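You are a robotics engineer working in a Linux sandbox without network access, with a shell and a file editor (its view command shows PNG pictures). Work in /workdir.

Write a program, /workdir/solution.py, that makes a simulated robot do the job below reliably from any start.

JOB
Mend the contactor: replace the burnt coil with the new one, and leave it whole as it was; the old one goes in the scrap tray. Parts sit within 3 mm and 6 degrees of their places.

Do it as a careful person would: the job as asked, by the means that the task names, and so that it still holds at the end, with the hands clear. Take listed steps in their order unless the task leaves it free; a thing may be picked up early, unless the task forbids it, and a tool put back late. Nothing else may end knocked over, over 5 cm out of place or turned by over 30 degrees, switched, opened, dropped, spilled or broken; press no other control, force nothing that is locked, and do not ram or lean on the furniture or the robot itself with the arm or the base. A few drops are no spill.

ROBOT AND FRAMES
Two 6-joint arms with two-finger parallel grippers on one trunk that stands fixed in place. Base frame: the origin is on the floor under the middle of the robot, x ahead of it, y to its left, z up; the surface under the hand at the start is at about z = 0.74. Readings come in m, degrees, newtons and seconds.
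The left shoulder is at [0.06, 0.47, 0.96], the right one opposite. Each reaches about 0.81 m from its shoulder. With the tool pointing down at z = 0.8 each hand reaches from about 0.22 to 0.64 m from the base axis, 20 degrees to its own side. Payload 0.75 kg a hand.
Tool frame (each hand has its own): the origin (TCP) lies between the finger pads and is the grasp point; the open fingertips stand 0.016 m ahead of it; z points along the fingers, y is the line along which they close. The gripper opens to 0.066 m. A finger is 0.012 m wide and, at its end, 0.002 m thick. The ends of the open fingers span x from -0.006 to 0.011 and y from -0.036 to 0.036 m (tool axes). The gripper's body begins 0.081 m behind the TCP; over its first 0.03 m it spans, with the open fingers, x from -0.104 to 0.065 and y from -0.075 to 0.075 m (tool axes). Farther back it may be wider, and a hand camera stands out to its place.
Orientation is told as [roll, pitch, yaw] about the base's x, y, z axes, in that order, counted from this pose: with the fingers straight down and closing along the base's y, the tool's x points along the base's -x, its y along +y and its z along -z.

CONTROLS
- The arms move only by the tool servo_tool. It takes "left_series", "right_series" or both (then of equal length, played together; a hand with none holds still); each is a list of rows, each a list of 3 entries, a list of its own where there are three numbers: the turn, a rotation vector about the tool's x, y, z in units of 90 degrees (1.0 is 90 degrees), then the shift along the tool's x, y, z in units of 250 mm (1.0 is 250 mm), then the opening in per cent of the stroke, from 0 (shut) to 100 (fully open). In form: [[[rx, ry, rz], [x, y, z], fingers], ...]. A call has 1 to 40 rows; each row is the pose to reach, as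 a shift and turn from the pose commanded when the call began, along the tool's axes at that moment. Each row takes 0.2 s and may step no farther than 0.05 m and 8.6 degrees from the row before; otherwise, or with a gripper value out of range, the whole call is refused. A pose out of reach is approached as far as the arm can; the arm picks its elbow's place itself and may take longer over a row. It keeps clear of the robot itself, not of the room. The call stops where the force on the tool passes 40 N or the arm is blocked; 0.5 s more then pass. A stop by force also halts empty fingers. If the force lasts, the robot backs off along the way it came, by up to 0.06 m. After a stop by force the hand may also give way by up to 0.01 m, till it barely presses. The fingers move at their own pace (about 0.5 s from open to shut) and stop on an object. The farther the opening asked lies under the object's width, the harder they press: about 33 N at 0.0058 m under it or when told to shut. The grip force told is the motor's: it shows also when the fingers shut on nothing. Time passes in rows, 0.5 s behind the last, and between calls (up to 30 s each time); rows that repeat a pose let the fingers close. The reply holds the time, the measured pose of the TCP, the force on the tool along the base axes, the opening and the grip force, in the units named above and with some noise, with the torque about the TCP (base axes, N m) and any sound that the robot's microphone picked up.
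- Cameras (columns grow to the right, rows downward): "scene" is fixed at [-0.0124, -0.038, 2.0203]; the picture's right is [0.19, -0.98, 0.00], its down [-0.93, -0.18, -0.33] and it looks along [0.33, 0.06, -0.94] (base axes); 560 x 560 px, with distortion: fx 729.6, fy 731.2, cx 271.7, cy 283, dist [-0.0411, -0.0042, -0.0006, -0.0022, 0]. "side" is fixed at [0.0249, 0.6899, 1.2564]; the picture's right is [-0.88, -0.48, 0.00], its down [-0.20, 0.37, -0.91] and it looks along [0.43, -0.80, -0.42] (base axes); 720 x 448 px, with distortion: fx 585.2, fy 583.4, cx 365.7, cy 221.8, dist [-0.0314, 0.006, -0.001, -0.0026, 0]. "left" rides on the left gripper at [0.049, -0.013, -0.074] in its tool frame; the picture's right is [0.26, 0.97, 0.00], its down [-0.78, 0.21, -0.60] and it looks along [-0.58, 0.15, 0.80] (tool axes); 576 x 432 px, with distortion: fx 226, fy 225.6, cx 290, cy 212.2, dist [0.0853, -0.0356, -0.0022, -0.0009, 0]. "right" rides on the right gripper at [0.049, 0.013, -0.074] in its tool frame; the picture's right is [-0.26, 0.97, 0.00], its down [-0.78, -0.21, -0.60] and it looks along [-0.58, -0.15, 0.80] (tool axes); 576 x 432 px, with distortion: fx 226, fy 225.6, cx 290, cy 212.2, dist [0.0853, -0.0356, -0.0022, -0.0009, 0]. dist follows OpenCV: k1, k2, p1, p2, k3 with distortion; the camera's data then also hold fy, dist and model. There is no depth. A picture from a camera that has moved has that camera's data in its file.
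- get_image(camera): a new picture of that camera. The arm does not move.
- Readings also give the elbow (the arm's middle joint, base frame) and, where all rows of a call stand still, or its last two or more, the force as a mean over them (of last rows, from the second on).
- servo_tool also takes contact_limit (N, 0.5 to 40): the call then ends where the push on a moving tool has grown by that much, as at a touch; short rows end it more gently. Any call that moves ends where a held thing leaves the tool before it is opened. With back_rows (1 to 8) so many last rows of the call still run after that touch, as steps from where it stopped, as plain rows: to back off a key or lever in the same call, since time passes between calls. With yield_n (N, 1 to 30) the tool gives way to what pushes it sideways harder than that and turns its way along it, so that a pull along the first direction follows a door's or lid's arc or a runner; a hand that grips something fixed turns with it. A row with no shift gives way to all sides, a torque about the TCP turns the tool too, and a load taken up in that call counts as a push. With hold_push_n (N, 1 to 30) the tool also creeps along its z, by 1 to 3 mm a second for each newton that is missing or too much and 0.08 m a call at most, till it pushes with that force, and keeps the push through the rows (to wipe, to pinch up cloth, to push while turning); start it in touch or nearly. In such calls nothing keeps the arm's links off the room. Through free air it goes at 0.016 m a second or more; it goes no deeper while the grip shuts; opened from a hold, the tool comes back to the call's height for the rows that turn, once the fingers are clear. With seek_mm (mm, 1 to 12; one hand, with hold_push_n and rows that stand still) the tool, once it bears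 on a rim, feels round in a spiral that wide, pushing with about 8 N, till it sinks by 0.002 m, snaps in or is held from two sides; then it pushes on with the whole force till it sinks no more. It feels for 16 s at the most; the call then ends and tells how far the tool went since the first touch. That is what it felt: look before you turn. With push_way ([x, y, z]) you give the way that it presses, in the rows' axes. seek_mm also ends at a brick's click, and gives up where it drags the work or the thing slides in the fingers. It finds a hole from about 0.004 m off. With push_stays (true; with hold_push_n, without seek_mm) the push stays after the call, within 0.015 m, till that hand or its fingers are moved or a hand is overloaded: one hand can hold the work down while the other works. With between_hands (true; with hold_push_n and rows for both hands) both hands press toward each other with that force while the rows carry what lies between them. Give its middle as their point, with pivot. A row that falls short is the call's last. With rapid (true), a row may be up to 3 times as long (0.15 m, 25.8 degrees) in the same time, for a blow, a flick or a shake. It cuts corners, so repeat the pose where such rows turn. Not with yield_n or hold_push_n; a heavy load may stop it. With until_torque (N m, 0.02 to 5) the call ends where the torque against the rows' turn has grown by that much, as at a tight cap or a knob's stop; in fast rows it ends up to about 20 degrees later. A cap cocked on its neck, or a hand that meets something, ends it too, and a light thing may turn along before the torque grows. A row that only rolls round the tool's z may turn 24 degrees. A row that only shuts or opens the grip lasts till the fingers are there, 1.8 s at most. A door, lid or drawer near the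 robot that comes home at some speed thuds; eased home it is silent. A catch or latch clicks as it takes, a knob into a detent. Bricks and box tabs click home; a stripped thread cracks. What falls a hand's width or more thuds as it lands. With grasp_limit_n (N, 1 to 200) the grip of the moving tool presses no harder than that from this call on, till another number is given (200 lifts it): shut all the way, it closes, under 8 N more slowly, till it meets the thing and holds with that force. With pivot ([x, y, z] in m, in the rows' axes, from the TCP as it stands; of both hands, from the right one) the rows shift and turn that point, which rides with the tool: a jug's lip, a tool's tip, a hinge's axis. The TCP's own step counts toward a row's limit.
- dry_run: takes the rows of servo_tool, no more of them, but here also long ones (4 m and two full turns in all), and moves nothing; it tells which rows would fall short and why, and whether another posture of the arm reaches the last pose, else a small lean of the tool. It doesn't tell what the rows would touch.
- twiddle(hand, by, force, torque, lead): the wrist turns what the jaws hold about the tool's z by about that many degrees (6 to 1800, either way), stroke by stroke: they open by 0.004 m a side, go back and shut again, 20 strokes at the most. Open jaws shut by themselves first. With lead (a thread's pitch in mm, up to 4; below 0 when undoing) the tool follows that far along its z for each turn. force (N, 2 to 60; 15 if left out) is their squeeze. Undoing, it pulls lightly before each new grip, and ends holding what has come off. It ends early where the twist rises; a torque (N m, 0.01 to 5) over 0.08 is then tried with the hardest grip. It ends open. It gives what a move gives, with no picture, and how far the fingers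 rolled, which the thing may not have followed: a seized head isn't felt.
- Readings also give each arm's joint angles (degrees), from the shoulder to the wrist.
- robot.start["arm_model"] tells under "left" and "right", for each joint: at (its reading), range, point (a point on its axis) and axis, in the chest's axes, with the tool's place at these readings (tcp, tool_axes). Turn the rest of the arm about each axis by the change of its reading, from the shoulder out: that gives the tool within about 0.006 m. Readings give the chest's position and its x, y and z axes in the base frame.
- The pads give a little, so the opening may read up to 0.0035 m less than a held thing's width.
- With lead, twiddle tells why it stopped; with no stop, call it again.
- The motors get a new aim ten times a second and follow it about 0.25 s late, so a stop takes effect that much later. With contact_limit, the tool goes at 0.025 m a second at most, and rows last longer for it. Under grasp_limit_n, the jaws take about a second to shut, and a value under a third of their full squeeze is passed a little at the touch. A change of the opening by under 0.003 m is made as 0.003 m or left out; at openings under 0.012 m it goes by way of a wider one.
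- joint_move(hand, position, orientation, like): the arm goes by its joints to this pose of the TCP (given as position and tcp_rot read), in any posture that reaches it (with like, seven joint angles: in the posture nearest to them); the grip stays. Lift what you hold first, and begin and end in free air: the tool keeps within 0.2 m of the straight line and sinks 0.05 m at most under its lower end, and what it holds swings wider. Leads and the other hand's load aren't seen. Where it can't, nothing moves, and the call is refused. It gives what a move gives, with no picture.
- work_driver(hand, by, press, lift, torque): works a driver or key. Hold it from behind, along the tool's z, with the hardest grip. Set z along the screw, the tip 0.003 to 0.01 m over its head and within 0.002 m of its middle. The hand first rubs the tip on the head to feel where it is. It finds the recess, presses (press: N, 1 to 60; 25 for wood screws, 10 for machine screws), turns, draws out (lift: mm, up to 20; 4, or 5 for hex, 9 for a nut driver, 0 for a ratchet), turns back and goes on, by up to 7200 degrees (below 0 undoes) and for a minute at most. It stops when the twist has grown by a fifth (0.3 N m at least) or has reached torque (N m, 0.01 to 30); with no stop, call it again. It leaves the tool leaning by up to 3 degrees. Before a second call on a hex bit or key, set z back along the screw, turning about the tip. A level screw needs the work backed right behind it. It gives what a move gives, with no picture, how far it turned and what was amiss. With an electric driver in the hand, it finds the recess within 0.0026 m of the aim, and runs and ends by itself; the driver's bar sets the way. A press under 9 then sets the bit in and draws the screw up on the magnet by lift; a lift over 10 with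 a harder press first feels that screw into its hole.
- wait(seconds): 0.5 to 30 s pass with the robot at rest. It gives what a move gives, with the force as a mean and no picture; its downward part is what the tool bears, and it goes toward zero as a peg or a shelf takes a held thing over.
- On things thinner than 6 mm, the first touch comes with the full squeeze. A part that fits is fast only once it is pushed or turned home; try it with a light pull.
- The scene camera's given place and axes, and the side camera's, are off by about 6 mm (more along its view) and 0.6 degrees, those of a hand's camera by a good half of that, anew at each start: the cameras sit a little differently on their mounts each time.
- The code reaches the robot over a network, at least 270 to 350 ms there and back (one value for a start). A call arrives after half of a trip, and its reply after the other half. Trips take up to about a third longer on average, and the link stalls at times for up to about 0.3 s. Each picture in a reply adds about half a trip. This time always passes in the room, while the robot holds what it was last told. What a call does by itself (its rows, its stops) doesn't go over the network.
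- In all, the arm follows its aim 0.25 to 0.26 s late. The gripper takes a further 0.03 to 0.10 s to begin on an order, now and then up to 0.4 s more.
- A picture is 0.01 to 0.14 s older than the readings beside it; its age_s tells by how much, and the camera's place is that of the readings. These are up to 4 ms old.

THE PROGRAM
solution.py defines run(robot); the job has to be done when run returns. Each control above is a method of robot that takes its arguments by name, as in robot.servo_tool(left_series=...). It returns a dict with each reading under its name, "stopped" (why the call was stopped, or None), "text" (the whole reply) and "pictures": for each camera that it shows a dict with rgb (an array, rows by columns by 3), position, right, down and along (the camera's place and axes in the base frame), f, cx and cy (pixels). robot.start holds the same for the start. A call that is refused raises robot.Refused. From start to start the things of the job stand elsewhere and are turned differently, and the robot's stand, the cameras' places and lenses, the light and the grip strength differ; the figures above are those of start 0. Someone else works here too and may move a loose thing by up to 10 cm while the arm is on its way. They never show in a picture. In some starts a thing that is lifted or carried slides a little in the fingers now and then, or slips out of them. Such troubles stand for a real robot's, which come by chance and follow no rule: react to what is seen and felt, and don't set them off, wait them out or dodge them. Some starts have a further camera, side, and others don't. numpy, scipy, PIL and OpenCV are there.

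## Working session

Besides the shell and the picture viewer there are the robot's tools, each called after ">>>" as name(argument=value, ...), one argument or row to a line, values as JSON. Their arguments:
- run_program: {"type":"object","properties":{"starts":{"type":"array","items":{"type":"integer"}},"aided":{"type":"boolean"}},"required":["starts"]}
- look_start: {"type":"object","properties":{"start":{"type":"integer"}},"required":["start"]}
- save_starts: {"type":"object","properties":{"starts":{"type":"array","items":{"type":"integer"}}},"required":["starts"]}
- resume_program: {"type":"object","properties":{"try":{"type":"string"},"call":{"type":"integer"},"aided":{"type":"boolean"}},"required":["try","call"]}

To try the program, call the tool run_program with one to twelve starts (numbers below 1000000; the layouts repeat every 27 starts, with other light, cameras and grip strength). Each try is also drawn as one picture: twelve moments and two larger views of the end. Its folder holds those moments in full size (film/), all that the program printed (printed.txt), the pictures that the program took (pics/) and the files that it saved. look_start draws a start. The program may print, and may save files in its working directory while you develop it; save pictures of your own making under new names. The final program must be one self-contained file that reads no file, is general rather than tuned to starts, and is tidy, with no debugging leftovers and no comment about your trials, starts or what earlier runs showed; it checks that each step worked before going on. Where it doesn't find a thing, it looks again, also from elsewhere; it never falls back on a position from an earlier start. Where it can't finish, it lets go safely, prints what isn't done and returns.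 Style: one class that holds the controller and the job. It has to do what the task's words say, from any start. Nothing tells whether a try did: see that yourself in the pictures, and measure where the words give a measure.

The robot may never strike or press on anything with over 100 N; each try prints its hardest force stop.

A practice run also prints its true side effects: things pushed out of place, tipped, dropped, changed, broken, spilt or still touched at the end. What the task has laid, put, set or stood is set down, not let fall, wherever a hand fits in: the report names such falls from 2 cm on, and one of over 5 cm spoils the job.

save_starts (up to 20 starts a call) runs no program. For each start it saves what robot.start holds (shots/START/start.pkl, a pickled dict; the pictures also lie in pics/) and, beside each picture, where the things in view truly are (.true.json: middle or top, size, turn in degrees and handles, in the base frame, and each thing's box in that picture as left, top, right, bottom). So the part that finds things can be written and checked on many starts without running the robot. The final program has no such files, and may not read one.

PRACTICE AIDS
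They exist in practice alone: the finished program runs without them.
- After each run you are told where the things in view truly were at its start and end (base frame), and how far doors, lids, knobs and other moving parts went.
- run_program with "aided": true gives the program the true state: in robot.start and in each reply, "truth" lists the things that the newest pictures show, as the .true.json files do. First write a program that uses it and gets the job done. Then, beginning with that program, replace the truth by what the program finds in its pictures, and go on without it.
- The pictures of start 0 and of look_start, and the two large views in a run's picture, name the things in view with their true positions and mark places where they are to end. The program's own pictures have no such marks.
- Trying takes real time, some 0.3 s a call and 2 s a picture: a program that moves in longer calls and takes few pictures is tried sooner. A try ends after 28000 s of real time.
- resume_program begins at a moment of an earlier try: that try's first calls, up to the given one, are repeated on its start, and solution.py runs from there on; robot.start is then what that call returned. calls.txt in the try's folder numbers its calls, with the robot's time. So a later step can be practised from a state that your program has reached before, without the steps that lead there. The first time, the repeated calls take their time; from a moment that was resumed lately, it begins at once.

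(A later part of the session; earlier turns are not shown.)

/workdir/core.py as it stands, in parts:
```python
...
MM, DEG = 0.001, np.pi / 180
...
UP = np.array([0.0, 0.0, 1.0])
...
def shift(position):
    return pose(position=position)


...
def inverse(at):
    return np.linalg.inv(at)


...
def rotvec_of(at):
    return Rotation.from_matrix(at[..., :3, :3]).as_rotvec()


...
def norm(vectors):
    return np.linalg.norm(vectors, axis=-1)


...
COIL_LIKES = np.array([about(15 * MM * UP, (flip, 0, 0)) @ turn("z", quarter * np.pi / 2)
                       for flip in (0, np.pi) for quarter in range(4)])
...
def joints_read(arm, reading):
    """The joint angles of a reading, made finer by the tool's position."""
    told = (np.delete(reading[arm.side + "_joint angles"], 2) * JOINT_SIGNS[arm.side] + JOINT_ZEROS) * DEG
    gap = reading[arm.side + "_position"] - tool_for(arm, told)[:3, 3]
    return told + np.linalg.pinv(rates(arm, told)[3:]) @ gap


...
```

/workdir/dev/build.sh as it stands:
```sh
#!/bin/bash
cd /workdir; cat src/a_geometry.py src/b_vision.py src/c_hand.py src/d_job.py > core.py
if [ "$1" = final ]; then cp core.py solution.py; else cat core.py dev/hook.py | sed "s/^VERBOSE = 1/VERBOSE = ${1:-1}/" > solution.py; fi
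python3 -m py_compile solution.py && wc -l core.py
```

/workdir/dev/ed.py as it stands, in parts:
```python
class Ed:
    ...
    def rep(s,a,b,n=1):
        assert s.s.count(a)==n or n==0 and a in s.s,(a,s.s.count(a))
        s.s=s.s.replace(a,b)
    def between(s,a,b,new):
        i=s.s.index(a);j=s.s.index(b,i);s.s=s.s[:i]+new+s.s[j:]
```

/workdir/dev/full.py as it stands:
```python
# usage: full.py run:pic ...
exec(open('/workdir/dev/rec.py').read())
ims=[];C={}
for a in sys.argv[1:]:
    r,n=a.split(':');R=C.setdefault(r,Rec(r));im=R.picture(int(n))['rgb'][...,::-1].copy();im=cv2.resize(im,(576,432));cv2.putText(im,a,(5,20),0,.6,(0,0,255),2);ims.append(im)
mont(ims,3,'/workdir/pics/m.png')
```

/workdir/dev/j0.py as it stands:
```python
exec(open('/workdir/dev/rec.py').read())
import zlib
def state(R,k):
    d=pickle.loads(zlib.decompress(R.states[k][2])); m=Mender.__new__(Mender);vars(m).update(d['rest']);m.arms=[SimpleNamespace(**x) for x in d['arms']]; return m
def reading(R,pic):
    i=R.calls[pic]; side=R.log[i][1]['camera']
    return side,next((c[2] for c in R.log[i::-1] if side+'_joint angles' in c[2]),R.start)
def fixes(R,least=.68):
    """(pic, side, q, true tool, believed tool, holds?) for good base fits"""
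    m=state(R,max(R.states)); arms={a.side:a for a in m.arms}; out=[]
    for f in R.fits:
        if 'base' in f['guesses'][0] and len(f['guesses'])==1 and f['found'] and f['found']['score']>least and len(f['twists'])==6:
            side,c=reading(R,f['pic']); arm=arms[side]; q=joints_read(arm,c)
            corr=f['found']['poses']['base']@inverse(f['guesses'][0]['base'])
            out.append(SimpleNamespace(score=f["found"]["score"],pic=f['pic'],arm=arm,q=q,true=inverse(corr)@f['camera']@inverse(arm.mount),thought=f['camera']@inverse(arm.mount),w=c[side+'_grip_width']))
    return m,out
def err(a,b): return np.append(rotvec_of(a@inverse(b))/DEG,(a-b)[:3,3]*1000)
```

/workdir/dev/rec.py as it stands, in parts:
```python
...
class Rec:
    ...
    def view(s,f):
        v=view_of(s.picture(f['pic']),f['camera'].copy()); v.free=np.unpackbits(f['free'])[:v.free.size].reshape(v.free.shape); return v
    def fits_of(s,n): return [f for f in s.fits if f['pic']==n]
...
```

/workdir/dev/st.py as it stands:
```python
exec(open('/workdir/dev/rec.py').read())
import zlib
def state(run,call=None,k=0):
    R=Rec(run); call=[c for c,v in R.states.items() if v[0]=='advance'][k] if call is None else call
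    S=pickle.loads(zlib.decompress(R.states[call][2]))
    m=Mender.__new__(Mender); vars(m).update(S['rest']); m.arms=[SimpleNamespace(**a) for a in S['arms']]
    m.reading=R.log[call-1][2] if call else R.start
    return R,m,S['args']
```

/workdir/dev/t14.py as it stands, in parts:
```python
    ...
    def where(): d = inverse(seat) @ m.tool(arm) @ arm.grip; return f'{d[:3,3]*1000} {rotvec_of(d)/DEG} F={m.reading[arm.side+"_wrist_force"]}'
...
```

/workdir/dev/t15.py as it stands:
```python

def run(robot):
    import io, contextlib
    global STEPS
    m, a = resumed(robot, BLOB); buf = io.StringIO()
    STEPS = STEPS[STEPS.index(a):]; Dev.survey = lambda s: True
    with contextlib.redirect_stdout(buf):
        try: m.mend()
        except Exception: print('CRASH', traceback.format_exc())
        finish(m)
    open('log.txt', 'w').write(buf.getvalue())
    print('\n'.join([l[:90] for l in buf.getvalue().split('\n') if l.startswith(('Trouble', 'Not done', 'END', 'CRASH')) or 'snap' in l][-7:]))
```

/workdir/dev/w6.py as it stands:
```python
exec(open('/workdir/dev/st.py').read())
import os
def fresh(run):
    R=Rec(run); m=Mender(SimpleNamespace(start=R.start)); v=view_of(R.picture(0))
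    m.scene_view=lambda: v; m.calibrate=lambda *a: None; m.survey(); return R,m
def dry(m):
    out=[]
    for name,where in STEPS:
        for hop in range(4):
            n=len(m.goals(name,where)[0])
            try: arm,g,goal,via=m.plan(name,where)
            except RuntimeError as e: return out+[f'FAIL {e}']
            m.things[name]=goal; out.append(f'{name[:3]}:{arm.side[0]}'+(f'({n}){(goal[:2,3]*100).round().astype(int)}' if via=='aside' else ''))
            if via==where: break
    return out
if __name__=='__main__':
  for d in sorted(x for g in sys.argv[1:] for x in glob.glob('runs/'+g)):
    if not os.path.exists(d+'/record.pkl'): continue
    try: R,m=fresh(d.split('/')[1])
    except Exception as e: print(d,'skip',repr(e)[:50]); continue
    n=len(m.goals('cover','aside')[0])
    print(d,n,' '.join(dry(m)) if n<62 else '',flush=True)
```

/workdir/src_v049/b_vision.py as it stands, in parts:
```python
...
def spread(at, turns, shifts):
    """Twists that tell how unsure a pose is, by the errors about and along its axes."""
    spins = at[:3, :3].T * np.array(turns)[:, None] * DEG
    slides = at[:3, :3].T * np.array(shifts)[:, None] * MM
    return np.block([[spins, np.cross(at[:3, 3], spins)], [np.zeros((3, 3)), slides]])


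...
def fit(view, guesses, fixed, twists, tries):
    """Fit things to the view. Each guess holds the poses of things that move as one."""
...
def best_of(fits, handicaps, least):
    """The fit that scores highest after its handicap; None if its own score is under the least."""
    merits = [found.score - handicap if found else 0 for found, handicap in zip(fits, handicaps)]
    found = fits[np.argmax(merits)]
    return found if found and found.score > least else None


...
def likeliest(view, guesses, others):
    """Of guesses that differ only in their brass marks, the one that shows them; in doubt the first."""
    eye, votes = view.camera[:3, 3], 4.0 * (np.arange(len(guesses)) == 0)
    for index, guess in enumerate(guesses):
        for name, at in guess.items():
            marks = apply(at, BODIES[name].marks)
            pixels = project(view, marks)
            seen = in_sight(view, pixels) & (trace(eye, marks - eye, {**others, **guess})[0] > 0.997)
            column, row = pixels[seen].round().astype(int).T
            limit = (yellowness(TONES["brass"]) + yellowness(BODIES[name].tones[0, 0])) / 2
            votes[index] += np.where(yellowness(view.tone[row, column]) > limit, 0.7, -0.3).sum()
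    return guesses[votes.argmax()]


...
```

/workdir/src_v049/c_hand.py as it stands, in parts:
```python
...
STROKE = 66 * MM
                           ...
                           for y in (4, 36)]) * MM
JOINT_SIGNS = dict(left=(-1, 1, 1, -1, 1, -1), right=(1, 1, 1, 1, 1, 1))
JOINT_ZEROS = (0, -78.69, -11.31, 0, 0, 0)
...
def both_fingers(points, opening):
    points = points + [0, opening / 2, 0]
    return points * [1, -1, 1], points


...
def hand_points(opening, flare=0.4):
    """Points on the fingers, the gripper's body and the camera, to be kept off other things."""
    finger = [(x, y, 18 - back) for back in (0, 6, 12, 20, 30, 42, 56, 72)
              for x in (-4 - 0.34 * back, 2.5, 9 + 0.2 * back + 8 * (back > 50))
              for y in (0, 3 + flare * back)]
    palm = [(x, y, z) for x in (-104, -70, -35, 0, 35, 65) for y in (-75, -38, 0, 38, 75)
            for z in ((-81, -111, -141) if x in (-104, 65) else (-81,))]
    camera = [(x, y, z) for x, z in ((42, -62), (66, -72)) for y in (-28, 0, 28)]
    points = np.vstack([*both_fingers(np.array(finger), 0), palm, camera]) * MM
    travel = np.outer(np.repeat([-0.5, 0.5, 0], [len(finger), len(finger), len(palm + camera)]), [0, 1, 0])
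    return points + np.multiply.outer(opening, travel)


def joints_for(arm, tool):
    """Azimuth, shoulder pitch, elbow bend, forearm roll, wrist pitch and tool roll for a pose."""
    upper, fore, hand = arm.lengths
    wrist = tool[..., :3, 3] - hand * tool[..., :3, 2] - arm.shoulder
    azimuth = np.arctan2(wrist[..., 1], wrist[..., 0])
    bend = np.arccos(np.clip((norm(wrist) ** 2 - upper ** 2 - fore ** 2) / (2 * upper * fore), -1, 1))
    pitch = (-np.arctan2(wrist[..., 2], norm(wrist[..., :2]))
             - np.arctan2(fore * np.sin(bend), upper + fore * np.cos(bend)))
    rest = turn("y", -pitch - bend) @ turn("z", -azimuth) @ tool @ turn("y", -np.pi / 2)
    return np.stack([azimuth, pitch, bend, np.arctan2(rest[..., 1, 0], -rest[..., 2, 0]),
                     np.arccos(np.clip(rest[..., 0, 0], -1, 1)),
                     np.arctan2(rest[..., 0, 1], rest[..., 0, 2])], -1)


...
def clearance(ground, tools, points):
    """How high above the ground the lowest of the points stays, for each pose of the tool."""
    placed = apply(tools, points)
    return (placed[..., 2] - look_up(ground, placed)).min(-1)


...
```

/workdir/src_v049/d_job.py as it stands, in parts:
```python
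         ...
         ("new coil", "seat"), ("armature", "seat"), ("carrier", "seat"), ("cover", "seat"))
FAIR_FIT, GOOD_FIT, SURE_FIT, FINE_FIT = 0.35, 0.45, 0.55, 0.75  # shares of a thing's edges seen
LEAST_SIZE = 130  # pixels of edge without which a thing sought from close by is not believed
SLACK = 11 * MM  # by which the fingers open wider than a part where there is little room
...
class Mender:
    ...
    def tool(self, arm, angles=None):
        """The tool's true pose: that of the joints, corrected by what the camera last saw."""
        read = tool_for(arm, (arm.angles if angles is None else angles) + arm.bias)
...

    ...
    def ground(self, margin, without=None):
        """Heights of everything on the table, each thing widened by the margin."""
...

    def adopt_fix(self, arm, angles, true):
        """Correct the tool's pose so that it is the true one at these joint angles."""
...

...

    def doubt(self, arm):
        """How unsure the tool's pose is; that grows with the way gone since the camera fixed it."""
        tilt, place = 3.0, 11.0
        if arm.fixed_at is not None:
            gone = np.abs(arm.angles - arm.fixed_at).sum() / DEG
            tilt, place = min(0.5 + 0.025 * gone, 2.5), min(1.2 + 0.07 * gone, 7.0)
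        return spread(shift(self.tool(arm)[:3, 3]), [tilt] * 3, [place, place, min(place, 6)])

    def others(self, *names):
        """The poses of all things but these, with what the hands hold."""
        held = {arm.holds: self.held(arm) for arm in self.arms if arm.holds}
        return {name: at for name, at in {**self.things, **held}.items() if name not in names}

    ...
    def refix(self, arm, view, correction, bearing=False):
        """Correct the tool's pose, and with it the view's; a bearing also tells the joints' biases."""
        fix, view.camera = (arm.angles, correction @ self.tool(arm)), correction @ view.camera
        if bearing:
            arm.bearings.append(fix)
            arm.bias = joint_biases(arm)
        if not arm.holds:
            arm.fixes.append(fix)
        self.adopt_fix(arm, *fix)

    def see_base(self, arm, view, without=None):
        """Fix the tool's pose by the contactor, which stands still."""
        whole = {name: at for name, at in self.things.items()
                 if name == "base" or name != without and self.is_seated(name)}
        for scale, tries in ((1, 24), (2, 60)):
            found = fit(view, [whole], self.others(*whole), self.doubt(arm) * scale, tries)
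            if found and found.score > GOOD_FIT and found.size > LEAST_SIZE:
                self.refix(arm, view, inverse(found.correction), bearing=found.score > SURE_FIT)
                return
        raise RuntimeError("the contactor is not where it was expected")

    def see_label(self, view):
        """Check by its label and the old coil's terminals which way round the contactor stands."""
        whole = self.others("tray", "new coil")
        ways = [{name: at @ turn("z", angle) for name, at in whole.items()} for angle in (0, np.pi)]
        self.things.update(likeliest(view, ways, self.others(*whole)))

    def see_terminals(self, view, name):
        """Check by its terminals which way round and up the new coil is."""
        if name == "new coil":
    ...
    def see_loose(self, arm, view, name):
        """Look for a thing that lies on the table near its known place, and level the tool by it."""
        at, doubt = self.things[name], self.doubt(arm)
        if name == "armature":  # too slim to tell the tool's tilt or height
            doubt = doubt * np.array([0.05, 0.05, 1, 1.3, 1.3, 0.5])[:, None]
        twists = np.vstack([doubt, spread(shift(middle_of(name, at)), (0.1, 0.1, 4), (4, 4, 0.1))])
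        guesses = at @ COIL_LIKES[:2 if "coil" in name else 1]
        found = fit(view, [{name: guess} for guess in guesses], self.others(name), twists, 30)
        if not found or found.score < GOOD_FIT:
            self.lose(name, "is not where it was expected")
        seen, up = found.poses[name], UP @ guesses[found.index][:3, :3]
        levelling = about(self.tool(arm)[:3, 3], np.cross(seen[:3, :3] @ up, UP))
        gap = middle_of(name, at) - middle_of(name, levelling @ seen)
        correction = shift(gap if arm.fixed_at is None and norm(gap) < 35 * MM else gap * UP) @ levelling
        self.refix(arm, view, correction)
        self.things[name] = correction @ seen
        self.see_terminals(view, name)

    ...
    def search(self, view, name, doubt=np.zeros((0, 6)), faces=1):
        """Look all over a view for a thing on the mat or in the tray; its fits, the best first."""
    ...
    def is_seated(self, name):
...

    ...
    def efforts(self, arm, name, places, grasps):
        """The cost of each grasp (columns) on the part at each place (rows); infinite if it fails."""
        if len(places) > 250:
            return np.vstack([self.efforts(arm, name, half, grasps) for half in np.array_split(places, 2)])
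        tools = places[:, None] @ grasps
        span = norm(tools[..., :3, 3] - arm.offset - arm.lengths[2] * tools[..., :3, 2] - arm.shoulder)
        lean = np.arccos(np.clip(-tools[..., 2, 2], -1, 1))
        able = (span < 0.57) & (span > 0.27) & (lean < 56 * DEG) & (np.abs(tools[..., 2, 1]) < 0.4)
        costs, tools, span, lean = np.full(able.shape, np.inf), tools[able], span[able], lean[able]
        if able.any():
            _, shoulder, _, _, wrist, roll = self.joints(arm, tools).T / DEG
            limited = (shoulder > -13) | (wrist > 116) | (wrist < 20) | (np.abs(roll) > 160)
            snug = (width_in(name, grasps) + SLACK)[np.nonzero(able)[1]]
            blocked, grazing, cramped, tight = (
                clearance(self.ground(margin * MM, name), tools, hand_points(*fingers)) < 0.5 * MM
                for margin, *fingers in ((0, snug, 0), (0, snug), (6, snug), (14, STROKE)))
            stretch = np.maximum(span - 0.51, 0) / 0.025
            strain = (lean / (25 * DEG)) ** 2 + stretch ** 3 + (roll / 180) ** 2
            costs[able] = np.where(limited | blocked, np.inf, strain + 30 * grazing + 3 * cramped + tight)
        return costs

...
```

```bash
cd /workdir; cat > /tmp/e1.py <<'EOF'
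exec(open('/workdir/dev/ed.py').read())
with Ed('src/d_job.py') as e:
    e.rep('''FAIR_FIT, GOOD_FIT, SURE_FIT, FINE_FIT = 0.35, 0.45, 0.55, 0.75  # shares of a thing's edges seen
''','''FAIR_FIT, GOOD_FIT, SURE_FIT, CLEAR_FIT, FINE_FIT = 0.35, 0.45, 0.55, 0.62, 0.75  # shares of edges seen
''')
    e.between('    def doubt(self, arm):','    def others(self','''    def doubt(self, arm, afresh=False):
        """How unsure the tool's pose is; that grows with the way gone since the camera fixed it."""
        tilt, place = 3.0, 11.0
        if arm.fixed_at is not None and not afresh:
            gone = np.abs(arm.angles - arm.fixed_at).sum() / DEG
            tilt, place = min(0.5 + 0.025 * gone, 2.5), min(1.2 + 0.07 * gone, 7.0)
        return spread(shift(self.tool(arm)[:3, 3]), [tilt] * 3, [place, place, min(place, 6)])

''')
    e.between('    def see_base(self','    def see_label(','''    def see_base(self, arm, view, without=None):
        """Fix the tool's pose by the contactor, which stands still; a poor fit widens the search."""
        whole = {name: at for name, at in self.things.items()
                 if name == "base" or name != without and self.is_seated(name)}
        around = [{name: shift([x, y, 0]) @ at for name, at in whole.items()}
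                  for x, y in np.mgrid[-22:23:22, -22:23:22].reshape(2, -1).T * MM]
        fits, doubt = [], self.doubt(arm)
        for guesses, twists, tries in (([whole], doubt, 24), ([whole], 2 * doubt, 60),
                                       (around, self.doubt(arm, afresh=True), 12)):
            found = fit(view, guesses, self.others(*whole), twists, tries)
            fits.append(found if found and found.size > LEAST_SIZE else None)
            found = best_of(fits, (0, 0.03, 0.1), GOOD_FIT)
            if found and found.score > CLEAR_FIT:
                break
        if not found:
            raise RuntimeError("the contactor is not where it was expected")
        self.refix(arm, view, whole["base"] @ inverse(found.poses["base"]), found.score > CLEAR_FIT)

''')
    e.rep('''        guesses = at @ COIL_LIKES[:2 if "coil" in name else 1]
        found = fit(view, [{name: guess} for guess in guesses], self.others(name), twists, 30)
        if not found or found.score < GOOD_FIT:
''','''        guesses = at @ COIL_LIKES[:2 if "coil" in name and abs(at[2, 2]) > 0.9 else 1]
        found = fit(view, [{name: guess} for guess in guesses], self.others(name), twists, 30)
        if not found or found.score < (CLEAR_FIT if name == "cover" else GOOD_FIT):  # its slots repeat
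''')
with Ed('src/b_vision.py') as e:
    e.rep('''            column, row = pixels[seen].round().astype(int).T
''','''            facing = (eye - marks) @ at[:3, 2] > 0.12 * norm(eye - marks)
            column, row = pixels[seen & facing].round().astype(int).T
''')
EOF
python3 /tmp/e1.py; dev/build.sh 2; grep -v '^     mv\|mount' runs/049_start180/log.txt | head -40; grep -v '^     mv\|^   fit\|mount' runs/049_start165/log.txt | grep -n -A60 'new coil->' | head -120
```

```text
1563 core.py
   fit p0 ['base', 'cover'] s=0.74 n=370 u=1.0 d=[ 6.11  7.14 -0.02] r=[ 0.01 -0.01  0.15]
   fit p0 ['base', 'cover'] s=0.75 n=370 u=0.1 d=[ 0.    0.08 -0.01] r=[ 0.   -0.    0.03]
   fit p0 ['base', 'cover'] s=0.31 n=373 u=1.6 d=[ 9.45 10.94 -0.  ] r=[-0.   -0.    2.74]
   fit p0 ['base', 'cover'] s=0.31 n=373 u=0.1 d=[ 0.07  0.19 -0.  ] r=[-0.   -0.    0.16]
   fit p0 ['base', 'cover'] s=0.26 n=355 u=2.5 d=[ 20.3  -15.13   0.01] r=[-0.   -0.    3.15]
   fit p0 ['base', 'cover'] s=0.26 n=374 u=1.0 d=[ 0.46 -4.37 -0.  ] r=[ 0.   -0.    0.32]
  t=8 p0 SEARCH base 0.75/370 [493.32 174.83] up=[0. 0. 1.]; 0.31/373 [695.31  80.56] up=[0. 0. 1.]; 0.26/374 [691.59 139.52] up=[0. 0. 1.];
   fit p0 ['tray'] s=0.70 n=211 u=0.6 d=[-1.35 -4.76  0.02] r=[-0.   -0.    0.21]
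   fit p0 ['tray'] s=0.71 n=211 u=0.0 d=[-0.01 -0.    0.  ] r=[-0.   -0.    0.05]
   fit p0 ['tray'] s=0.09 n=171 u=0.8 d=[-2.63  6.67 -0.01] r=[-0.    0.    0.29]
   fit p0 ['tray'] s=0.09 n=172 u=0.2 d=[-0.58  0.98 -0.  ] r=[-0.   -0.   -0.05]
   fit p0 ['tray'] s=0.05 n=166 u=2.0 d=[-16.74   9.98  -0.03] r=[-0.   -0.    2.07]
   fit p0 ['tray'] s=0.05 n=167 u=1.0 d=[-4.77  0.04 -0.01] r=[-0.   -0.    0.83]
  t=8 p0 SEARCH tray 0.71/211 [496.74 -37.82] up=[0. 0. 1.]; 0.09/172 [448.39 -90.46] up=[0. 0. 1.]; 0.05/167 [525.65 -93.23] up=[0. 0. 1.];
   fit p0 ['new coil'] s=0.70 n=134 u=0.8 d=[-0.91 -6.38  0.  ] r=[0.   0.   1.43]
   fit p0 ['new coil'] s=0.70 n=134 u=0.0 d=[-0.04 -0.06  0.  ] r=[0.   0.   0.11]
   fit p0 ['new coil'] s=0.70 n=134 u=3.0 d=[-9.43 25.45 -0.01] r=[-0.    0.    1.42]
   fit p0 ['new coil'] s=0.70 n=134 u=0.1 d=[-0.2  0.2  0. ] r=[0.   0.   0.12]
   fit p0 ['new coil'] s=0.69 n=134 u=3.2 d=[28.21  8.71  0.02] r=[0.   0.   1.34]
   fit p0 ['new coil'] s=0.70 n=134 u=0.1 d=[ 0.23 -0.02  0.  ] r=[0.  0.  0.1]
  t=8 p0 SEARCH new coil 0.70/134 [314.11  29.74] up=[0. 0. 1.]; 0.70/134 [314.13  29.72] up=[0. 0. 1.]; 0.70/134 [314.08  29.77] up=[0. 0. 1.];
t=8 call 3 p1 PLAN cover->aside left via=aside up=[0. 0. 1.]>[0. 0. 1.] from [493.32 173.91 822.15] lean 5 span 0.519 roll 59 to [340.   179.08 770.15] lean 5 span 0.392 roll 50
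   fit p1 ['base', 'cover', 'carrier', 'armature', 'burnt coil'] s=0.45 n=1039 u=1.6 d=[13.19 -5.84 -2.93] r=[ 1.14 -3.39  0.52]
   fit p2 ['base', 'cover', 'carrier', 'armature', 'burnt coil'] s=0.53 n=955 u=1.0 d=[-0.23 -0.75  1.44] r=[-0.49 -0.12 -0.58]
  t=36 descend touch=False e=[ 1.03 -1.03  0.56] F=[-8.1, 4.9, 2.6]
  t=39 grip 55.2 F=[-5.7, 4.0, 4.3] skew=[-0.67  3.51  0.07] off=[-5.94  8.27  1.91] bias=[0. 0. 0. 0. 0. 0.]
  t=43 call 18 HEARD pop STOP None F=[2.9, -2.8, 6.1] w=55.2
   fit p3 ['cover'] s=0.50 n=809 u=0.4 d=[-0.02 -0.    0.02] r=[-0.02 -0.02 -0.01]
   fit p3 ['cover'] s=0.51 n=805 u=0.5 d=[0.01 0.2  0.11] r=[-0.14 -0.22 -0.09]
   fit p3 ['cover'] s=0.50 n=806 u=0.4 d=[0.06 0.3  0.04] r=[-0.25 -0.3  -0.15]
  t=49 descend touch=True e=[ 0.02 -0.34 25.11] F=[-8.6, 8.1, 19.2]
   fit p4 ['cover'] s=0.55 n=838 u=0.5 d=[-0.24 -0.42 -1.14] r=[-0.97  0.67 -0.05]
t=54 call 29 p5 PLAN carrier->aside left via=aside up=[0. 0. 1.]>[0. 0. 1.] from [493.32 175.49 817.16] lean 10 span 0.508 roll 63 to [480.   340.66 764.16] lean 10 span 0.431 roll 87
   fit p5 ['base', 'carrier', 'armature', 'burnt coil'] s=0.33 n=1101 u=0.4 d=[-0.06 -0.08  0.24] r=[-0.09  0.24 -0.24]
   fit p5 ['base', 'carrier', 'armature', 'burnt coil'] s=0.39 n=1104 u=1.8 d=[-0.19 -9.3   0.61] r=[-0.31  0.07 -0.24]
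Trouble: the contactor is not where it was expected.
t=65 call 34 p6 PLAN carrier->aside left via=aside up=[0. 0. 1.]>[0. 0. 1.] from [493.32 175.49 817.16] lean 10 span 0.508 roll 61 to [480.   340.66 764.16] lean 10 span 0.431 roll 84
   fit p6 ['base', 'carrier', 'armature', 'burnt coil'] s=0.33 n=1096 u=0.4 d=[-0.23 -0.26  0.37] r=[-0.06  0.28 -0.19]
   fit p6 ['base', 'carrier', 'armature', 'burnt coil'] s=0.39 n=1099 u=1.8 d=[-0.38 -9.5   0.75] r=[-0.44  0.12 -0.24]
Trouble: the contactor is not where it was expected.
21:t=164 call 102 p17 PLAN new coil->seat right via=seat up=[0. 0. 1.]>[0. 0. 1.] from [ 282.25 -106.21  770.  ] lean 0 span 0.426 roll 25 to [332.05  -1.61 782.  ] lean 0 span 0.542 roll -29
22-  t=177 descend touch=False e=[ 0.14 -0.48 -0.25] F=[-2.2, -1.4, 4.5]
23-  t=179 grip 47.3 F=[-5.7, -6.8, 4.9] skew=[0.22 0.12 0.1 ] off=[-6.61 -2.75  0.9 ] bias=[ 0.94 -0.05 -0.03 -0.67  1.86 -1.29]
24-  t=184 call 115 HEARD None STOP stopped in row 7 (right hand): the held thing left the tool; the commanded pose is now the measured one F=[3.0, 2.8, 0.6] w=0.0
25-Trouble: the new coil left the fingers.
26-  t=194 p20 SEARCH new coil 0.34/188 [267.86 -86.67] up=[0. 0. 1.]; 0.34/188 [267.97 -86.65] up=[0. 0. 1.];
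27-  t=201 p21 PERCH new coil [332.04  -4.11 768.  ] 0.00
28-  t=217 p22 SEARCH new coil 0.68/235 [255.07 -79.15] up=[-1.  0.  0.]; 0.73/202 [255.21 -79.1 ] up=[1. 0. 0.]; 0.68/236 [255.18 -79.07] up=[-1.  0.  0.];
29-  t=236 p23 SEARCH new coil 0.64/252 [255.29 -79.22] up=[-1.  0.  0.]; 0.63/251 [255.31 -79.27] up=[-1.  0.  0.]; 0.63/251 [255.31 -79.26] up=[-1.  0.  0.];
30:t=236 call 127 p24 PLAN new coil->seat left via=aside up=[-1.  0.  0.]>[ 0. -1.  0.] from [267.61 -69.25 777.86] lean -40 span 0.548 roll -58 to [269.18 171.89 777.89] lean 50 span 0.350 roll 135
31-Trouble: the new coil does not lie as was thought.
32:t=272 call 134 p25 PLAN new coil->seat right via=aside up=[-0. -1. -0.]>[ 0. -1.  0.] from [251.22 -77.74 782.  ] lean 0 span 0.437 roll -132 to [ 261.77 -138.23  781.  ] lean -0 span 0.389 roll 15
33-Trouble: the new coil does not lie as was thought.
34:t=297 call 142 p26 PLAN new coil->seat right via=aside up=[-1.  0. -0.]>[ 0. -1.  0.] from [274.21 -73.59 776.18] lean -40 span 0.551 roll 33 to [ 347.82 -120.    776.49] lean 50 span 0.379 roll 139
35-Trouble: the new coil does not lie as was thought.
36:t=316 call 152 p28 PLAN new coil->seat right via=aside up=[ 0.  1. -0.]>[0. 1. 0.] from [259.73 -78.82 781.71] lean -5 span 0.452 roll 43 to [ 304.06 -120.    780.71] lean -5 span 0.437 roll 52
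37-Trouble: the new coil does not lie as was thought.
38:t=326 call 158 p29 PLAN new coil->seat right via=aside up=[ 1. -0. -0.]>[0. 1. 0.] from [271.18 -77.2  777.31] lean -35 span 0.535 roll 31 to [ 313.31 -120.    775.37] lean 55 span 0.549 roll -144
39-Trouble: the new coil does not lie as was thought.
40:t=338 call 166 p31 PLAN new coil->seat right via=aside up=[-0. -1. -0.]>[ 0. -1.  0.] from [253.95 -80.92 782.  ] lean 0 span 0.435 roll -132 to [ 261.77 -138.23  781.  ] lean -0 span 0.389 roll 17
41-Trouble: the new coil does not lie as was thought.
42:t=352 call 172 p32 PLAN new coil->seat right via=aside up=[-1.  0. -0.]>[ 0. -1.  0.] from [274.12 -72.69 776.18] lean -40 span 0.552 roll 34 to [ 347.82 -120.    776.49] lean 50 span 0.379 roll 139
43-Trouble: the new coil does not lie as was thought.
44:t=366 call 178 p33 PLAN new coil->seat right via=aside up=[ 0.  1. -0.]>[0. 1. 0.] from [259.11 -78.98 781.71] lean -5 span 0.452 roll 42 to [ 304.06 -120.    780.71] lean -5 span 0.437 roll 52
45-Trouble: the new coil does not lie as was thought.
46:t=376 call 184 p34 PLAN new coil->seat right via=aside up=[ 1. -0. -0.]>[0. 1. 0.] from [273.4  -76.55 774.96] lean -45 span 0.560 roll 32 to [ 349.04 -120.    777.5 ] lean 45 span 0.382 roll 135
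47-  t=391 descend touch=False e=[-1.26 -0.92  0.84] F=[-8.2, -11.8, 6.8]
48-  t=396 grip 29.3 F=[-8.2, -10.1, 4.8] skew=[0.07 0.09 0.2 ] off=[-12.84   2.15   9.25] bias=[-0.19  0.01  0.02 -0.46  1.95 -2.45]
49-  t=404 p36 grip moved [ 2.59  0.63 -7.12] [0.08 0.21 0.07]
50-  t=410 descend touch=True e=[ 1.96  1.99 24.49] F=[-5.4, -12.7, 14.4]
51:t=416 call 212 p38 PLAN new coil->seat left via=seat up=[-0.  1. -0.]>[0. 0. 1.] from [ 360.72 -107.64  775.18] lean -40 span 0.541 roll -119 to [332.07   8.07 777.49] lean 50 span 0.415 roll 128
52-  t=440 descend touch=True e=[-0.63 -2.26 20.5 ] F=[-6.0, 8.9, 15.6]
53-Trouble: the new coil does not let the fingers down beside it.
54-  t=451 p40 SEARCH new coil 0.38/168 [ 357.34 -123.78] up=[0. 0. 1.]; 0.23/165 [ 374.88 -123.99] up=[0. 0. 1.];
55-  t=458 p41 SEARCH new coil 0.52/217 [ 358.11 -115.65] up=[ 0. -1.  0.]; 0.51/217 [ 358.08 -115.66] up=[ 0. -1.  0.]; 0.49/229 [ 357.7  -116.12] up=[-1.  0.  0.];
56-  t=473 p42 SEARCH new coil 0.62/210 [ 357.85 -115.67] up=[ 0. -1.  0.]; 0.62/210 [ 357.89 -115.65] up=[ 0. -1.  0.]; 0.61/210 [ 357.88 -115.65] up=[ 0. -1.  0.];
57-  t=488 p43 SEARCH new coil 0.51/235 [ 357.54 -115.73] up=[ 0. -1.  0.]; 0.50/236 [ 357.57 -115.64] up=[ 0. -1.  0.]; 0.49/231 [ 357.43 -115.76] up=[0. 1. 0.];
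58-  t=527 p45 SEARCH new coil 0.54/212 [ 358.16 -115.42] up=[ 0. -1.  0.]; 0.54/212 [ 358.13 -115.44] up=[ 0. -1.  0.]; 0.54/214 [ 358.19 -115.36] up=[ 0. -1.  0.];
59-  t=527 p45 PERCH new coil [ 356.81 -114.38  763.  ] 0.54
60-  t=543 p46 PERCH new coil [332.04  -4.11 768.  ] 0.00
61:t=543 call 239 p47 PLAN new coil->seat right via=seat up=[ 0. -1.  0.]>[0. 0. 1.] from [ 357.81 -107.3   776.31] lean -35 span 0.563 roll -29 to [332.01 -17.42 776.37] lean 55 span 0.403 roll -140
62-Trouble: the new coil does not lie as was thought.
63-Not done: new coil to seat, armature to seat, carrier to seat, cover to seat
64-END t 581.0 calls 246 pics 48 cpu 206
```

```bash
cd /workdir; cat > /tmp/t180.py <<'EOF'
exec(open('/workdir/dev/st.py').read())
R,m,a=state('049_start180')
for p in (1,2):
    f=R.fits_of(p)[0]; v=R.view(f); r=R.log[R.calls[p]][2]
    R,m,a=state('049_start180'); arm=m.arms[0]; m.reading=R.log[R.calls[p]-1][2]; arm.angles=joints_read(arm,m.reading)
    v.camera=m.tool(arm)@arm.mount
    _f=fit
    def fit(*a):
        t=time.time(); x=_f(*a); print('  ',len(a[1]),a[4],x and (round(x.score,2),(x.poses['base']-m.things['base'])[:3,3]*1000),round(time.time()-t,1)); return x
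    m.see_base(arm,v); print(p,arm.offset*1000,rotvec_of(arm.skew)/DEG,arm.bias/DEG)
    fit=_f
EOF
python3 /tmp/t180.py; python3 dev/full.py 049_start165:25 049_start165:38 049_start165:39 049_start165:42
```

```text
   1 24 (np.float64(0.45), array([14.9 , -5.26, -2.88])) 1.7
   1 60 (np.float64(0.51), array([ 15.01, -10.49,  -2.74])) 3.3
   9 12 (np.float64(0.95), array([ 15.3 , -35.68,  -2.91])) 5.6
1 [-2.72 24.54  2.42] [ 0.03  0.09 -0.02] [ 1.76 -0.07  0.05 -2.15  2.9   2.59]
   1 24 (np.float64(0.53), array([12.67, -7.19, -1.73])) 1.5
   1 60 (np.float64(0.53), array([12.65, -7.19, -1.74])) 3.1
   9 12 (np.float64(0.88), array([ 12.77, -37.15,  -1.75])) 5.5
2 [-2.68 25.15  2.04] [ 0.02  0.09 -0.02] [ 1.78 -0.05  0.08 -2.39  2.78  2.59]
```

View /workdir/pics/m.png

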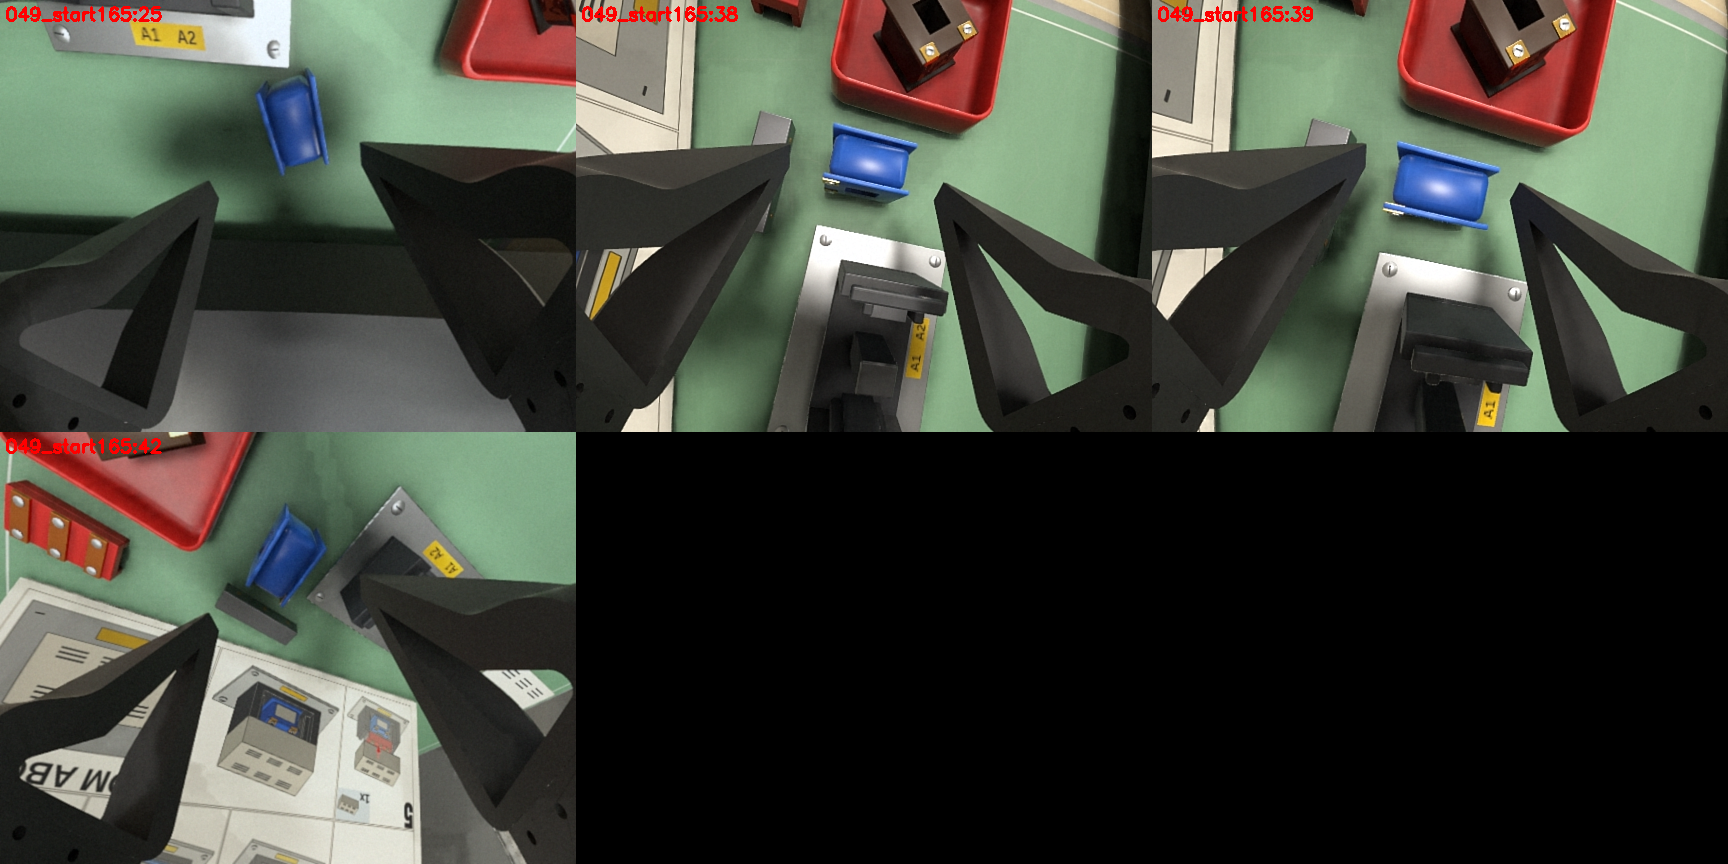

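```bash
cd /workdir; cat > /tmp/e2.py <<'EOF'
exec(open('/workdir/dev/ed.py').read())
with Ed('src/c_hand.py') as e:
    e.rep('''JOINT_SIGNS = ''','''PALM = np.array([(x, y, z) for x in (-104, -70, -35, 0, 35, 65) for y in (-75, -38, 0, 38, 75)
                 for z in ((-81, -111, -141) if x in (-104, 65) else (-81,))]) * MM
CAMERA_CASE = np.array([(x, y, z) for x, z in ((42, -62), (66, -72)) for y in (-28, 0, 28)]) * MM
JOINT_SIGNS = ''')
    e.between('    palm = [(x, y, z)','    return points + np.multiply','''    points = np.vstack([*both_fingers(np.array(finger) * MM, 0), PALM, CAMERA_CASE])
    travel = np.outer(np.repeat([-0.5, 0.5, 0], [len(finger)] * 2 + [len(PALM) + len(CAMERA_CASE)]), [0, 1, 0])
''')
with Ed('src/d_job.py') as e:
    e.between('            blocked, grazing, cramped, tight = (','            stretch = ','''            blocked, grazing, brushing, cramped, tight = (
                clearance(self.ground(margin * MM, name), tools, points) < 0.5 * MM
                for margin, points in ((0, hand_points(snug, 0)), (0, hand_points(snug)), (14, PALM),
                                       (6, hand_points(snug)), (14, hand_points(STROKE))))
''')
    e.rep('''            costs[able] = np.where(limited | blocked, np.inf, strain + 30 * grazing + 3 * cramped + tight)
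''','''            risk = 30 * grazing + 20 * brushing + 3 * cramped + tight
            costs[able] = np.where(limited | blocked, np.inf, strain + risk)
''')
EOF
python3 /tmp/e2.py; dev/build.sh 2; awk 'length>108 {print FILENAME": "FNR": "length}' src/*.py
cat > /tmp/w6b.py <<'EOF'
import sys
__name__='x'
exec(open('/workdir/dev/w6.py').read())
for d in sorted(x for g in sys.argv[1:] for x in glob.glob('runs/'+g)):
    if not os.path.exists(d+'/record.pkl'): continue
    try: R,m=fresh(d.split('/')[1])
    except Exception as e: print(d,'skip',repr(e)[:50]); continue
    P0=PALM; things=dict(m.things); t=time.time()
    hits=[]
    plan=m.plan
    def p(name,where):
        r=plan(name,where); arm,g,goal,via=r
        c=[clearance(m.ground(14*MM,name),x@g,PALM) for x in (m.things[name],goal)]
        hits.append(min(c)*1000); return r
    m.plan=p
    print(d,' '.join(dry(m)),np.array(hits).round(),round(time.time()-t),flush=True)
EOF
(python3 /tmp/w6b.py '047*' > /tmp/o1.txt 2>&1 & python3 /tmp/w6b.py '049*' '042_start16[0-3]' > /tmp/o2.txt 2>&1; wait); cat /tmp/o1.txt /tmp/o2.txt | cut -c1-260
```

```text
1565 core.py
src/c_hand.py: 43: 111
runs/047_start164 cov:l(129)[30 20] car:l(150)[44 28] arm:l(83)[36 32] bur:l(144)[28 -2] bur:r new:l arm:l car:l cov:l [88. 89. 78.  6.  7. 44. 78. 89. 89.] 3
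runs/047_start165 cov:l(25)[34 16] car:r(16)[ 44 -24] arm:r(15)[ 42 -10] bur:r new:r arm:r car:r cov:l [88. 26. 17. 58.  1. 17. 26. 89.] 1
runs/047_start166 cov:l(160)[32 18] car:l(187)[44 26] arm:l(123)[52 30] bur:l(144)[30 -8] bur:r new:l arm:l car:l cov:l [88. 89. 50. 54. 70. 62. 50. 89. 89.] 4
runs/047_start167 cov:l(184)[44 22] car:l(254)[32 24] arm:l(202)[30 -6] bur:l(144)[28  4] bur:r new:l arm:l car:l cov:l [84. 63. 78. 22.  6. 22. 78. 63. 76.] 4
runs/047_start168 cov:l(128)[32 24] car:l(141)[42 22] arm:l(104)[48 28] bur:r new:l arm:l car:l cov:l [90. 47. 54. 54. 21. 54. 47. 90.] 1
runs/047_start169 cov:l(185)[30 32] car:l(232)[42 32] arm:l(190)[50 34] bur:l new:l arm:l car:l cov:l [90. 74. 84. 53. 53. 84. 96. 90.] 2
runs/047_start170 cov:l(262)[30 22] car:l(354)[42 22] arm:l(292)[30  8] bur:r new:r(1)[28 -4] new:l arm:l car:l cov:l [88. 89. 46. 40.  1.  6. 46. 89. 89.] 6
runs/047_start171 cov:l(200)[30 14] car:l(243)[44 26] arm:l(173)[36 28] bur:l(144)[34  2] bur:r new:l arm:l car:l cov:l [88. 89. 83. 41. 14. 31. 83. 89. 89.] 4
runs/047_start172 cov:l(249)[36 16] car:l(338)[46 30] arm:l(264)[36 32] bur:l new:l(1)[34  2] new:l arm:l car:l cov:l [87. 85. 59. 28. 81. 54. 59. 85. 90.] 4
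runs/047_start173 cov:l(234)[36 16] car:l(295)[46 28] arm:l(228)[38 30] bur:l(144)[36  4] bur:r new:r(1)[34 -4] new:l arm:l car:l cov:l [75. 48. 48. 51. 52. 81. 54. 48. 48. 84.] 6
runs/047_start174 cov:l(146)[30 34] car:l(134)[44 36] arm:l(87)[38 42] bur:l new:l arm:l car:l cov:l [90. 47. 72. 57. 58. 72. 47. 90.] 1
runs/047_start175 cov:l(188)[40 24] car:l(193)[48 38] arm:l(150)[40 38] bur:l new:l(1)[40 10] new:l arm:l car:l cov:l [69. 48. 48. 28. 42. 54. 48. 48. 90.] 5
runs/042_start160 cov:l(204)[36 16] car:l(224)[46 32] arm:l(155)[36 32] bur:l new:r(1)[32  4] new:l arm:l car:l cov:l [88. 89. 83. 53. 22. 62. 83. 89. 88.] 3
runs/042_start161 cov:l(213)[30 14] car:l(255)[44 26] arm:l(196)[36 28] bur:l(144)[ 32 -10] bur:r new:l arm:l car:l cov:l [88. 89. 83. 35. 80. 58. 83. 89. 89.] 4
runs/042_start162 cov:l(192)[30 22] car:l(219)[44 26] arm:l(156)[52 28] bur:l new:r(1)[30 -8] new:l arm:l car:l cov:l [88. 89. 83. 52. 76. 54. 83. 89. 89.] 5
runs/042_start163 cov:l(232)[36 18] car:l(270)[48 36] arm:l(206)[38 34] bur:l(144)[34  4] bur:r new:r(1)[34  4] new:l arm:l car:l cov:l [89. 62. 81. 62. 35. 69. 65. 81. 62. 90.] 6
runs/049_start165 cov:l(25)[34 16] car:r(16)[ 44 -24] arm:r(15)[ 42 -10] bur:r new:r arm:r car:r cov:l [88. 26. 17. 58.  1. 17. 26. 89.] 1
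runs/049_start176 cov:l(200)[30 14] car:l(210)[44 30] arm:l(150)[34 30] bur:l(144)[ 34 -10] bur:r new:r(1)[30  0] new:l arm:l car:l cov:l [90. 47. 47. 36. 67. 55. 25. 47. 47. 90.] 6
runs/049_start177 cov:l(277)[30 18] car:l(344)[42 22] arm:l(277)[50 22] bur:l new:r(1)[ 30 -12] new:l arm:l car:l cov:l [84. 74. 74. 54. 76. 31. 74. 74. 90.] 4
runs/049_start178 cov:l(193)[40 24] car:l(265)[30 20] arm:l(213)[50 24] bur:l(144)[28  0] bur:r new:r arm:l car:l cov:l [88. 60. 65. 12.  1. 31. 65. 60. 89.] 5
runs/049_start179 cov:l(142)[30 34] car:l(149)[42 38] arm:l(107)[50 42] bur:l new:l arm:l car:l cov:l [90. 96.  2. 58.  1.  2. 96. 90.] 1
runs/049_start180 cov:l(187)[34 18] car:l(248)[48 34] arm:l(196)[38 34] bur:l(144)[40  6] bur:r new:l arm:l car:l cov:l [89. 93. 81. 62. 35. 62. 81. 93. 90.] 3
runs/049_start181 cov:l(129)[32 22] car:l(172)[42 22] arm:l(122)[50 22] bur:r new:l arm:l car:l cov:l [89. 69. 66. 54. 32. 66. 69. 90.] 2
runs/049_start182 cov:l(275)[30 14] car:l(283)[42 22] arm:l(234)[50 24] bur:l(144)[30 -2] bur:r new:r(1)[30 -2] new:l arm:l car:l cov:l [84. 78. 63. 60. 78.  1. 31. 63. 78. 90.] 9
runs/049_start183 cov:l(169)[30 14] car:l(171)[42 22] arm:l(113)[50 24] bur:l(144)[26  2] bur:r new:r(1)[30 -2] new:l arm:l car:l cov:l [84. 85. 57. 14.  1.  1. 25. 57. 85. 90.] 8
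runs/049_start184 cov:l(211)[38 22] car:l(266)[48 24] arm:l(232)[30 20] bur:r new:r arm:l car:l cov:l [88. 71. 62. 57. 43. 62. 71. 89.] 2
runs/049_start185 cov:l(202)[30 24] car:l(214)[44 32] arm:l(152)[52 34] bur:l(144)[30 -2] bur:r new:l arm:l car:l cov:l [81. 96. 51. 58. 73. 53. 51. 96. 90.] 5
runs/049_start186 cov:l(191)[36 16] car:l(282)[46 28] arm:l(204)[38 30] bur:l(144)[32 -8] bur:r new:l arm:l car:l cov:l [75. 36. 36. 45.  2. 51. 36. 36. 84.] 4
```

```bash
cd /workdir; cat > /tmp/e3.py <<'EOF'
exec(open('/workdir/dev/ed.py').read())
with Ed('src/c_hand.py') as e:
    e.between('    points = np.vstack([*both_fingers(np.array(finger) * MM','def joints_for','''    fingers, rest = both_fingers(np.array(finger) * MM, 0), np.vstack([PALM, CAMERA_CASE])
    travel = np.outer(np.repeat([-0.5, 0.5, 0], [len(finger), len(finger), len(rest)]), [0, 1, 0])
    return np.vstack([*fingers, rest]) + np.multiply.outer(opening, travel)


''')
with Ed('src/d_job.py') as e:
    e.rep('''            arm.fixes.append(fix)
        self.adopt_fix(arm, *fix)
''','''            arm.fixes.append(fix)
        self.adopt_fix(arm, *fix)
        for other in self.arms:
            if other.fixed_at is None:  # the offset is largely the scene camera's error, which both share
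                other.offset = 0.7 * arm.offset * (1 - UP)
''')
EOF
python3 /tmp/e3.py; dev/build.sh 2; awk 'length>108 {print FILENAME": "FNR": "length}' src/*.py; python3 dev/resume.py 049_start165
```

```text
1568 core.py
{3: ('advance', 'cover'), 28: ('advance', 'carrier'), 54: ('advance', 'armature'), 79: ('advance', 'burnt coil'), 102: ('advance', 'new coil'), 112: ('insert', 'new coil'), 115: ('recover', ()), 119: ('advance', 'new coil'), 130: ('recover', ()), 134: ('advance', 'new coil'), 138: ('recover', ()), 142: ('advance', 'new coil'), 148: ('recover', ()), 152: ('advance', 'new coil'), 154: ('recover', ()), 158: ('advance', 'new coil'), 162: ('recover', ()), 166: ('advance', 'new coil'), 168: ('recover', ()), 172: ('advance', 'new coil'), 174: ('recover', ()), 178: ('advance', 'new coil'), 180: ('recover', ()), 184: ('advance', 'new coil'), 212: ('advance', 'new coil'), 221: ('recover', ()), 225: ('advance', 'new coil'), 241: ('recover', ())}
```

```bash
cd /workdir; python3 dev/resume.py 049_start165 119 dev/t15.py 2
```

```text
1568 core.py
```

>>> resume_program(
  try="049_start165",
  call=119,
)

```text
start 165: the program ran to its end; ended at 636 s after 252 calls; force stops 0; side effects: none; picture: runs/050_start165/film.png
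truly, at the start (base frame, m): new coil middle [0.299, -0.109, 0.755], turned -146.0 degrees; arc cover middle [0.35, -0.005, 0.809], turned -90.0 degrees; burnt coil middle [0.35, -0.005, 0.767], turned -90.0 degrees; scrap tray top [0.355, -0.22, 0.744], turned -90.0 degrees; scrap tray middle [0.355, -0.22, 0.755], turned -90.0 degrees; leaflet middle [0.572, -0.047, 0.873], turned -79.0 degrees; blue plug middle [0.275, -0.421, 0.746], turned -90.0 degrees; black plug middle [0.315, -0.433, 0.746], turned -90.0 degrees; brown plug middle [0.235, -0.421, 0.746], turned -90.0 degrees; green plug middle [0.195, -0.433, 0.746], turned -90.0 degrees
truly, at the end (base frame, m): new coil middle [0.35, -0.006, 0.767], turned -90.0 degrees; arc cover middle [0.35, -0.005, 0.809], turned -90.0 degrees; burnt coil middle [0.356, -0.219, 0.759], turned -135.0 degrees; scrap tray top [0.355, -0.22, 0.744], turned -90.0 degrees; black plug middle [0.315, -0.433, 0.746], turned -90.0 degrees; blue plug middle [0.275, -0.421, 0.746], turned -90.0 degrees; brown plug middle [0.235, -0.421, 0.746], turned -90.0 degrees; green plug middle [0.195, -0.433, 0.746], turned -90.0 degrees; grey plug middle [0.155, -0.445, 0.746], turned -90.0 degrees; wiring chart middle [0.649, -0.52, 0.873], turned -90.0 degrees; scrap tray middle [0.355, -0.22, 0.755], turned -90.0 degrees
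Trouble: the new coil does not lie as was thought.
  t=627 call 248 HEARD snap STOP None F=[0.7, 0.5, 24.4] w=0.0
END t 636.0 calls 252 pics 48 cpu 88
```

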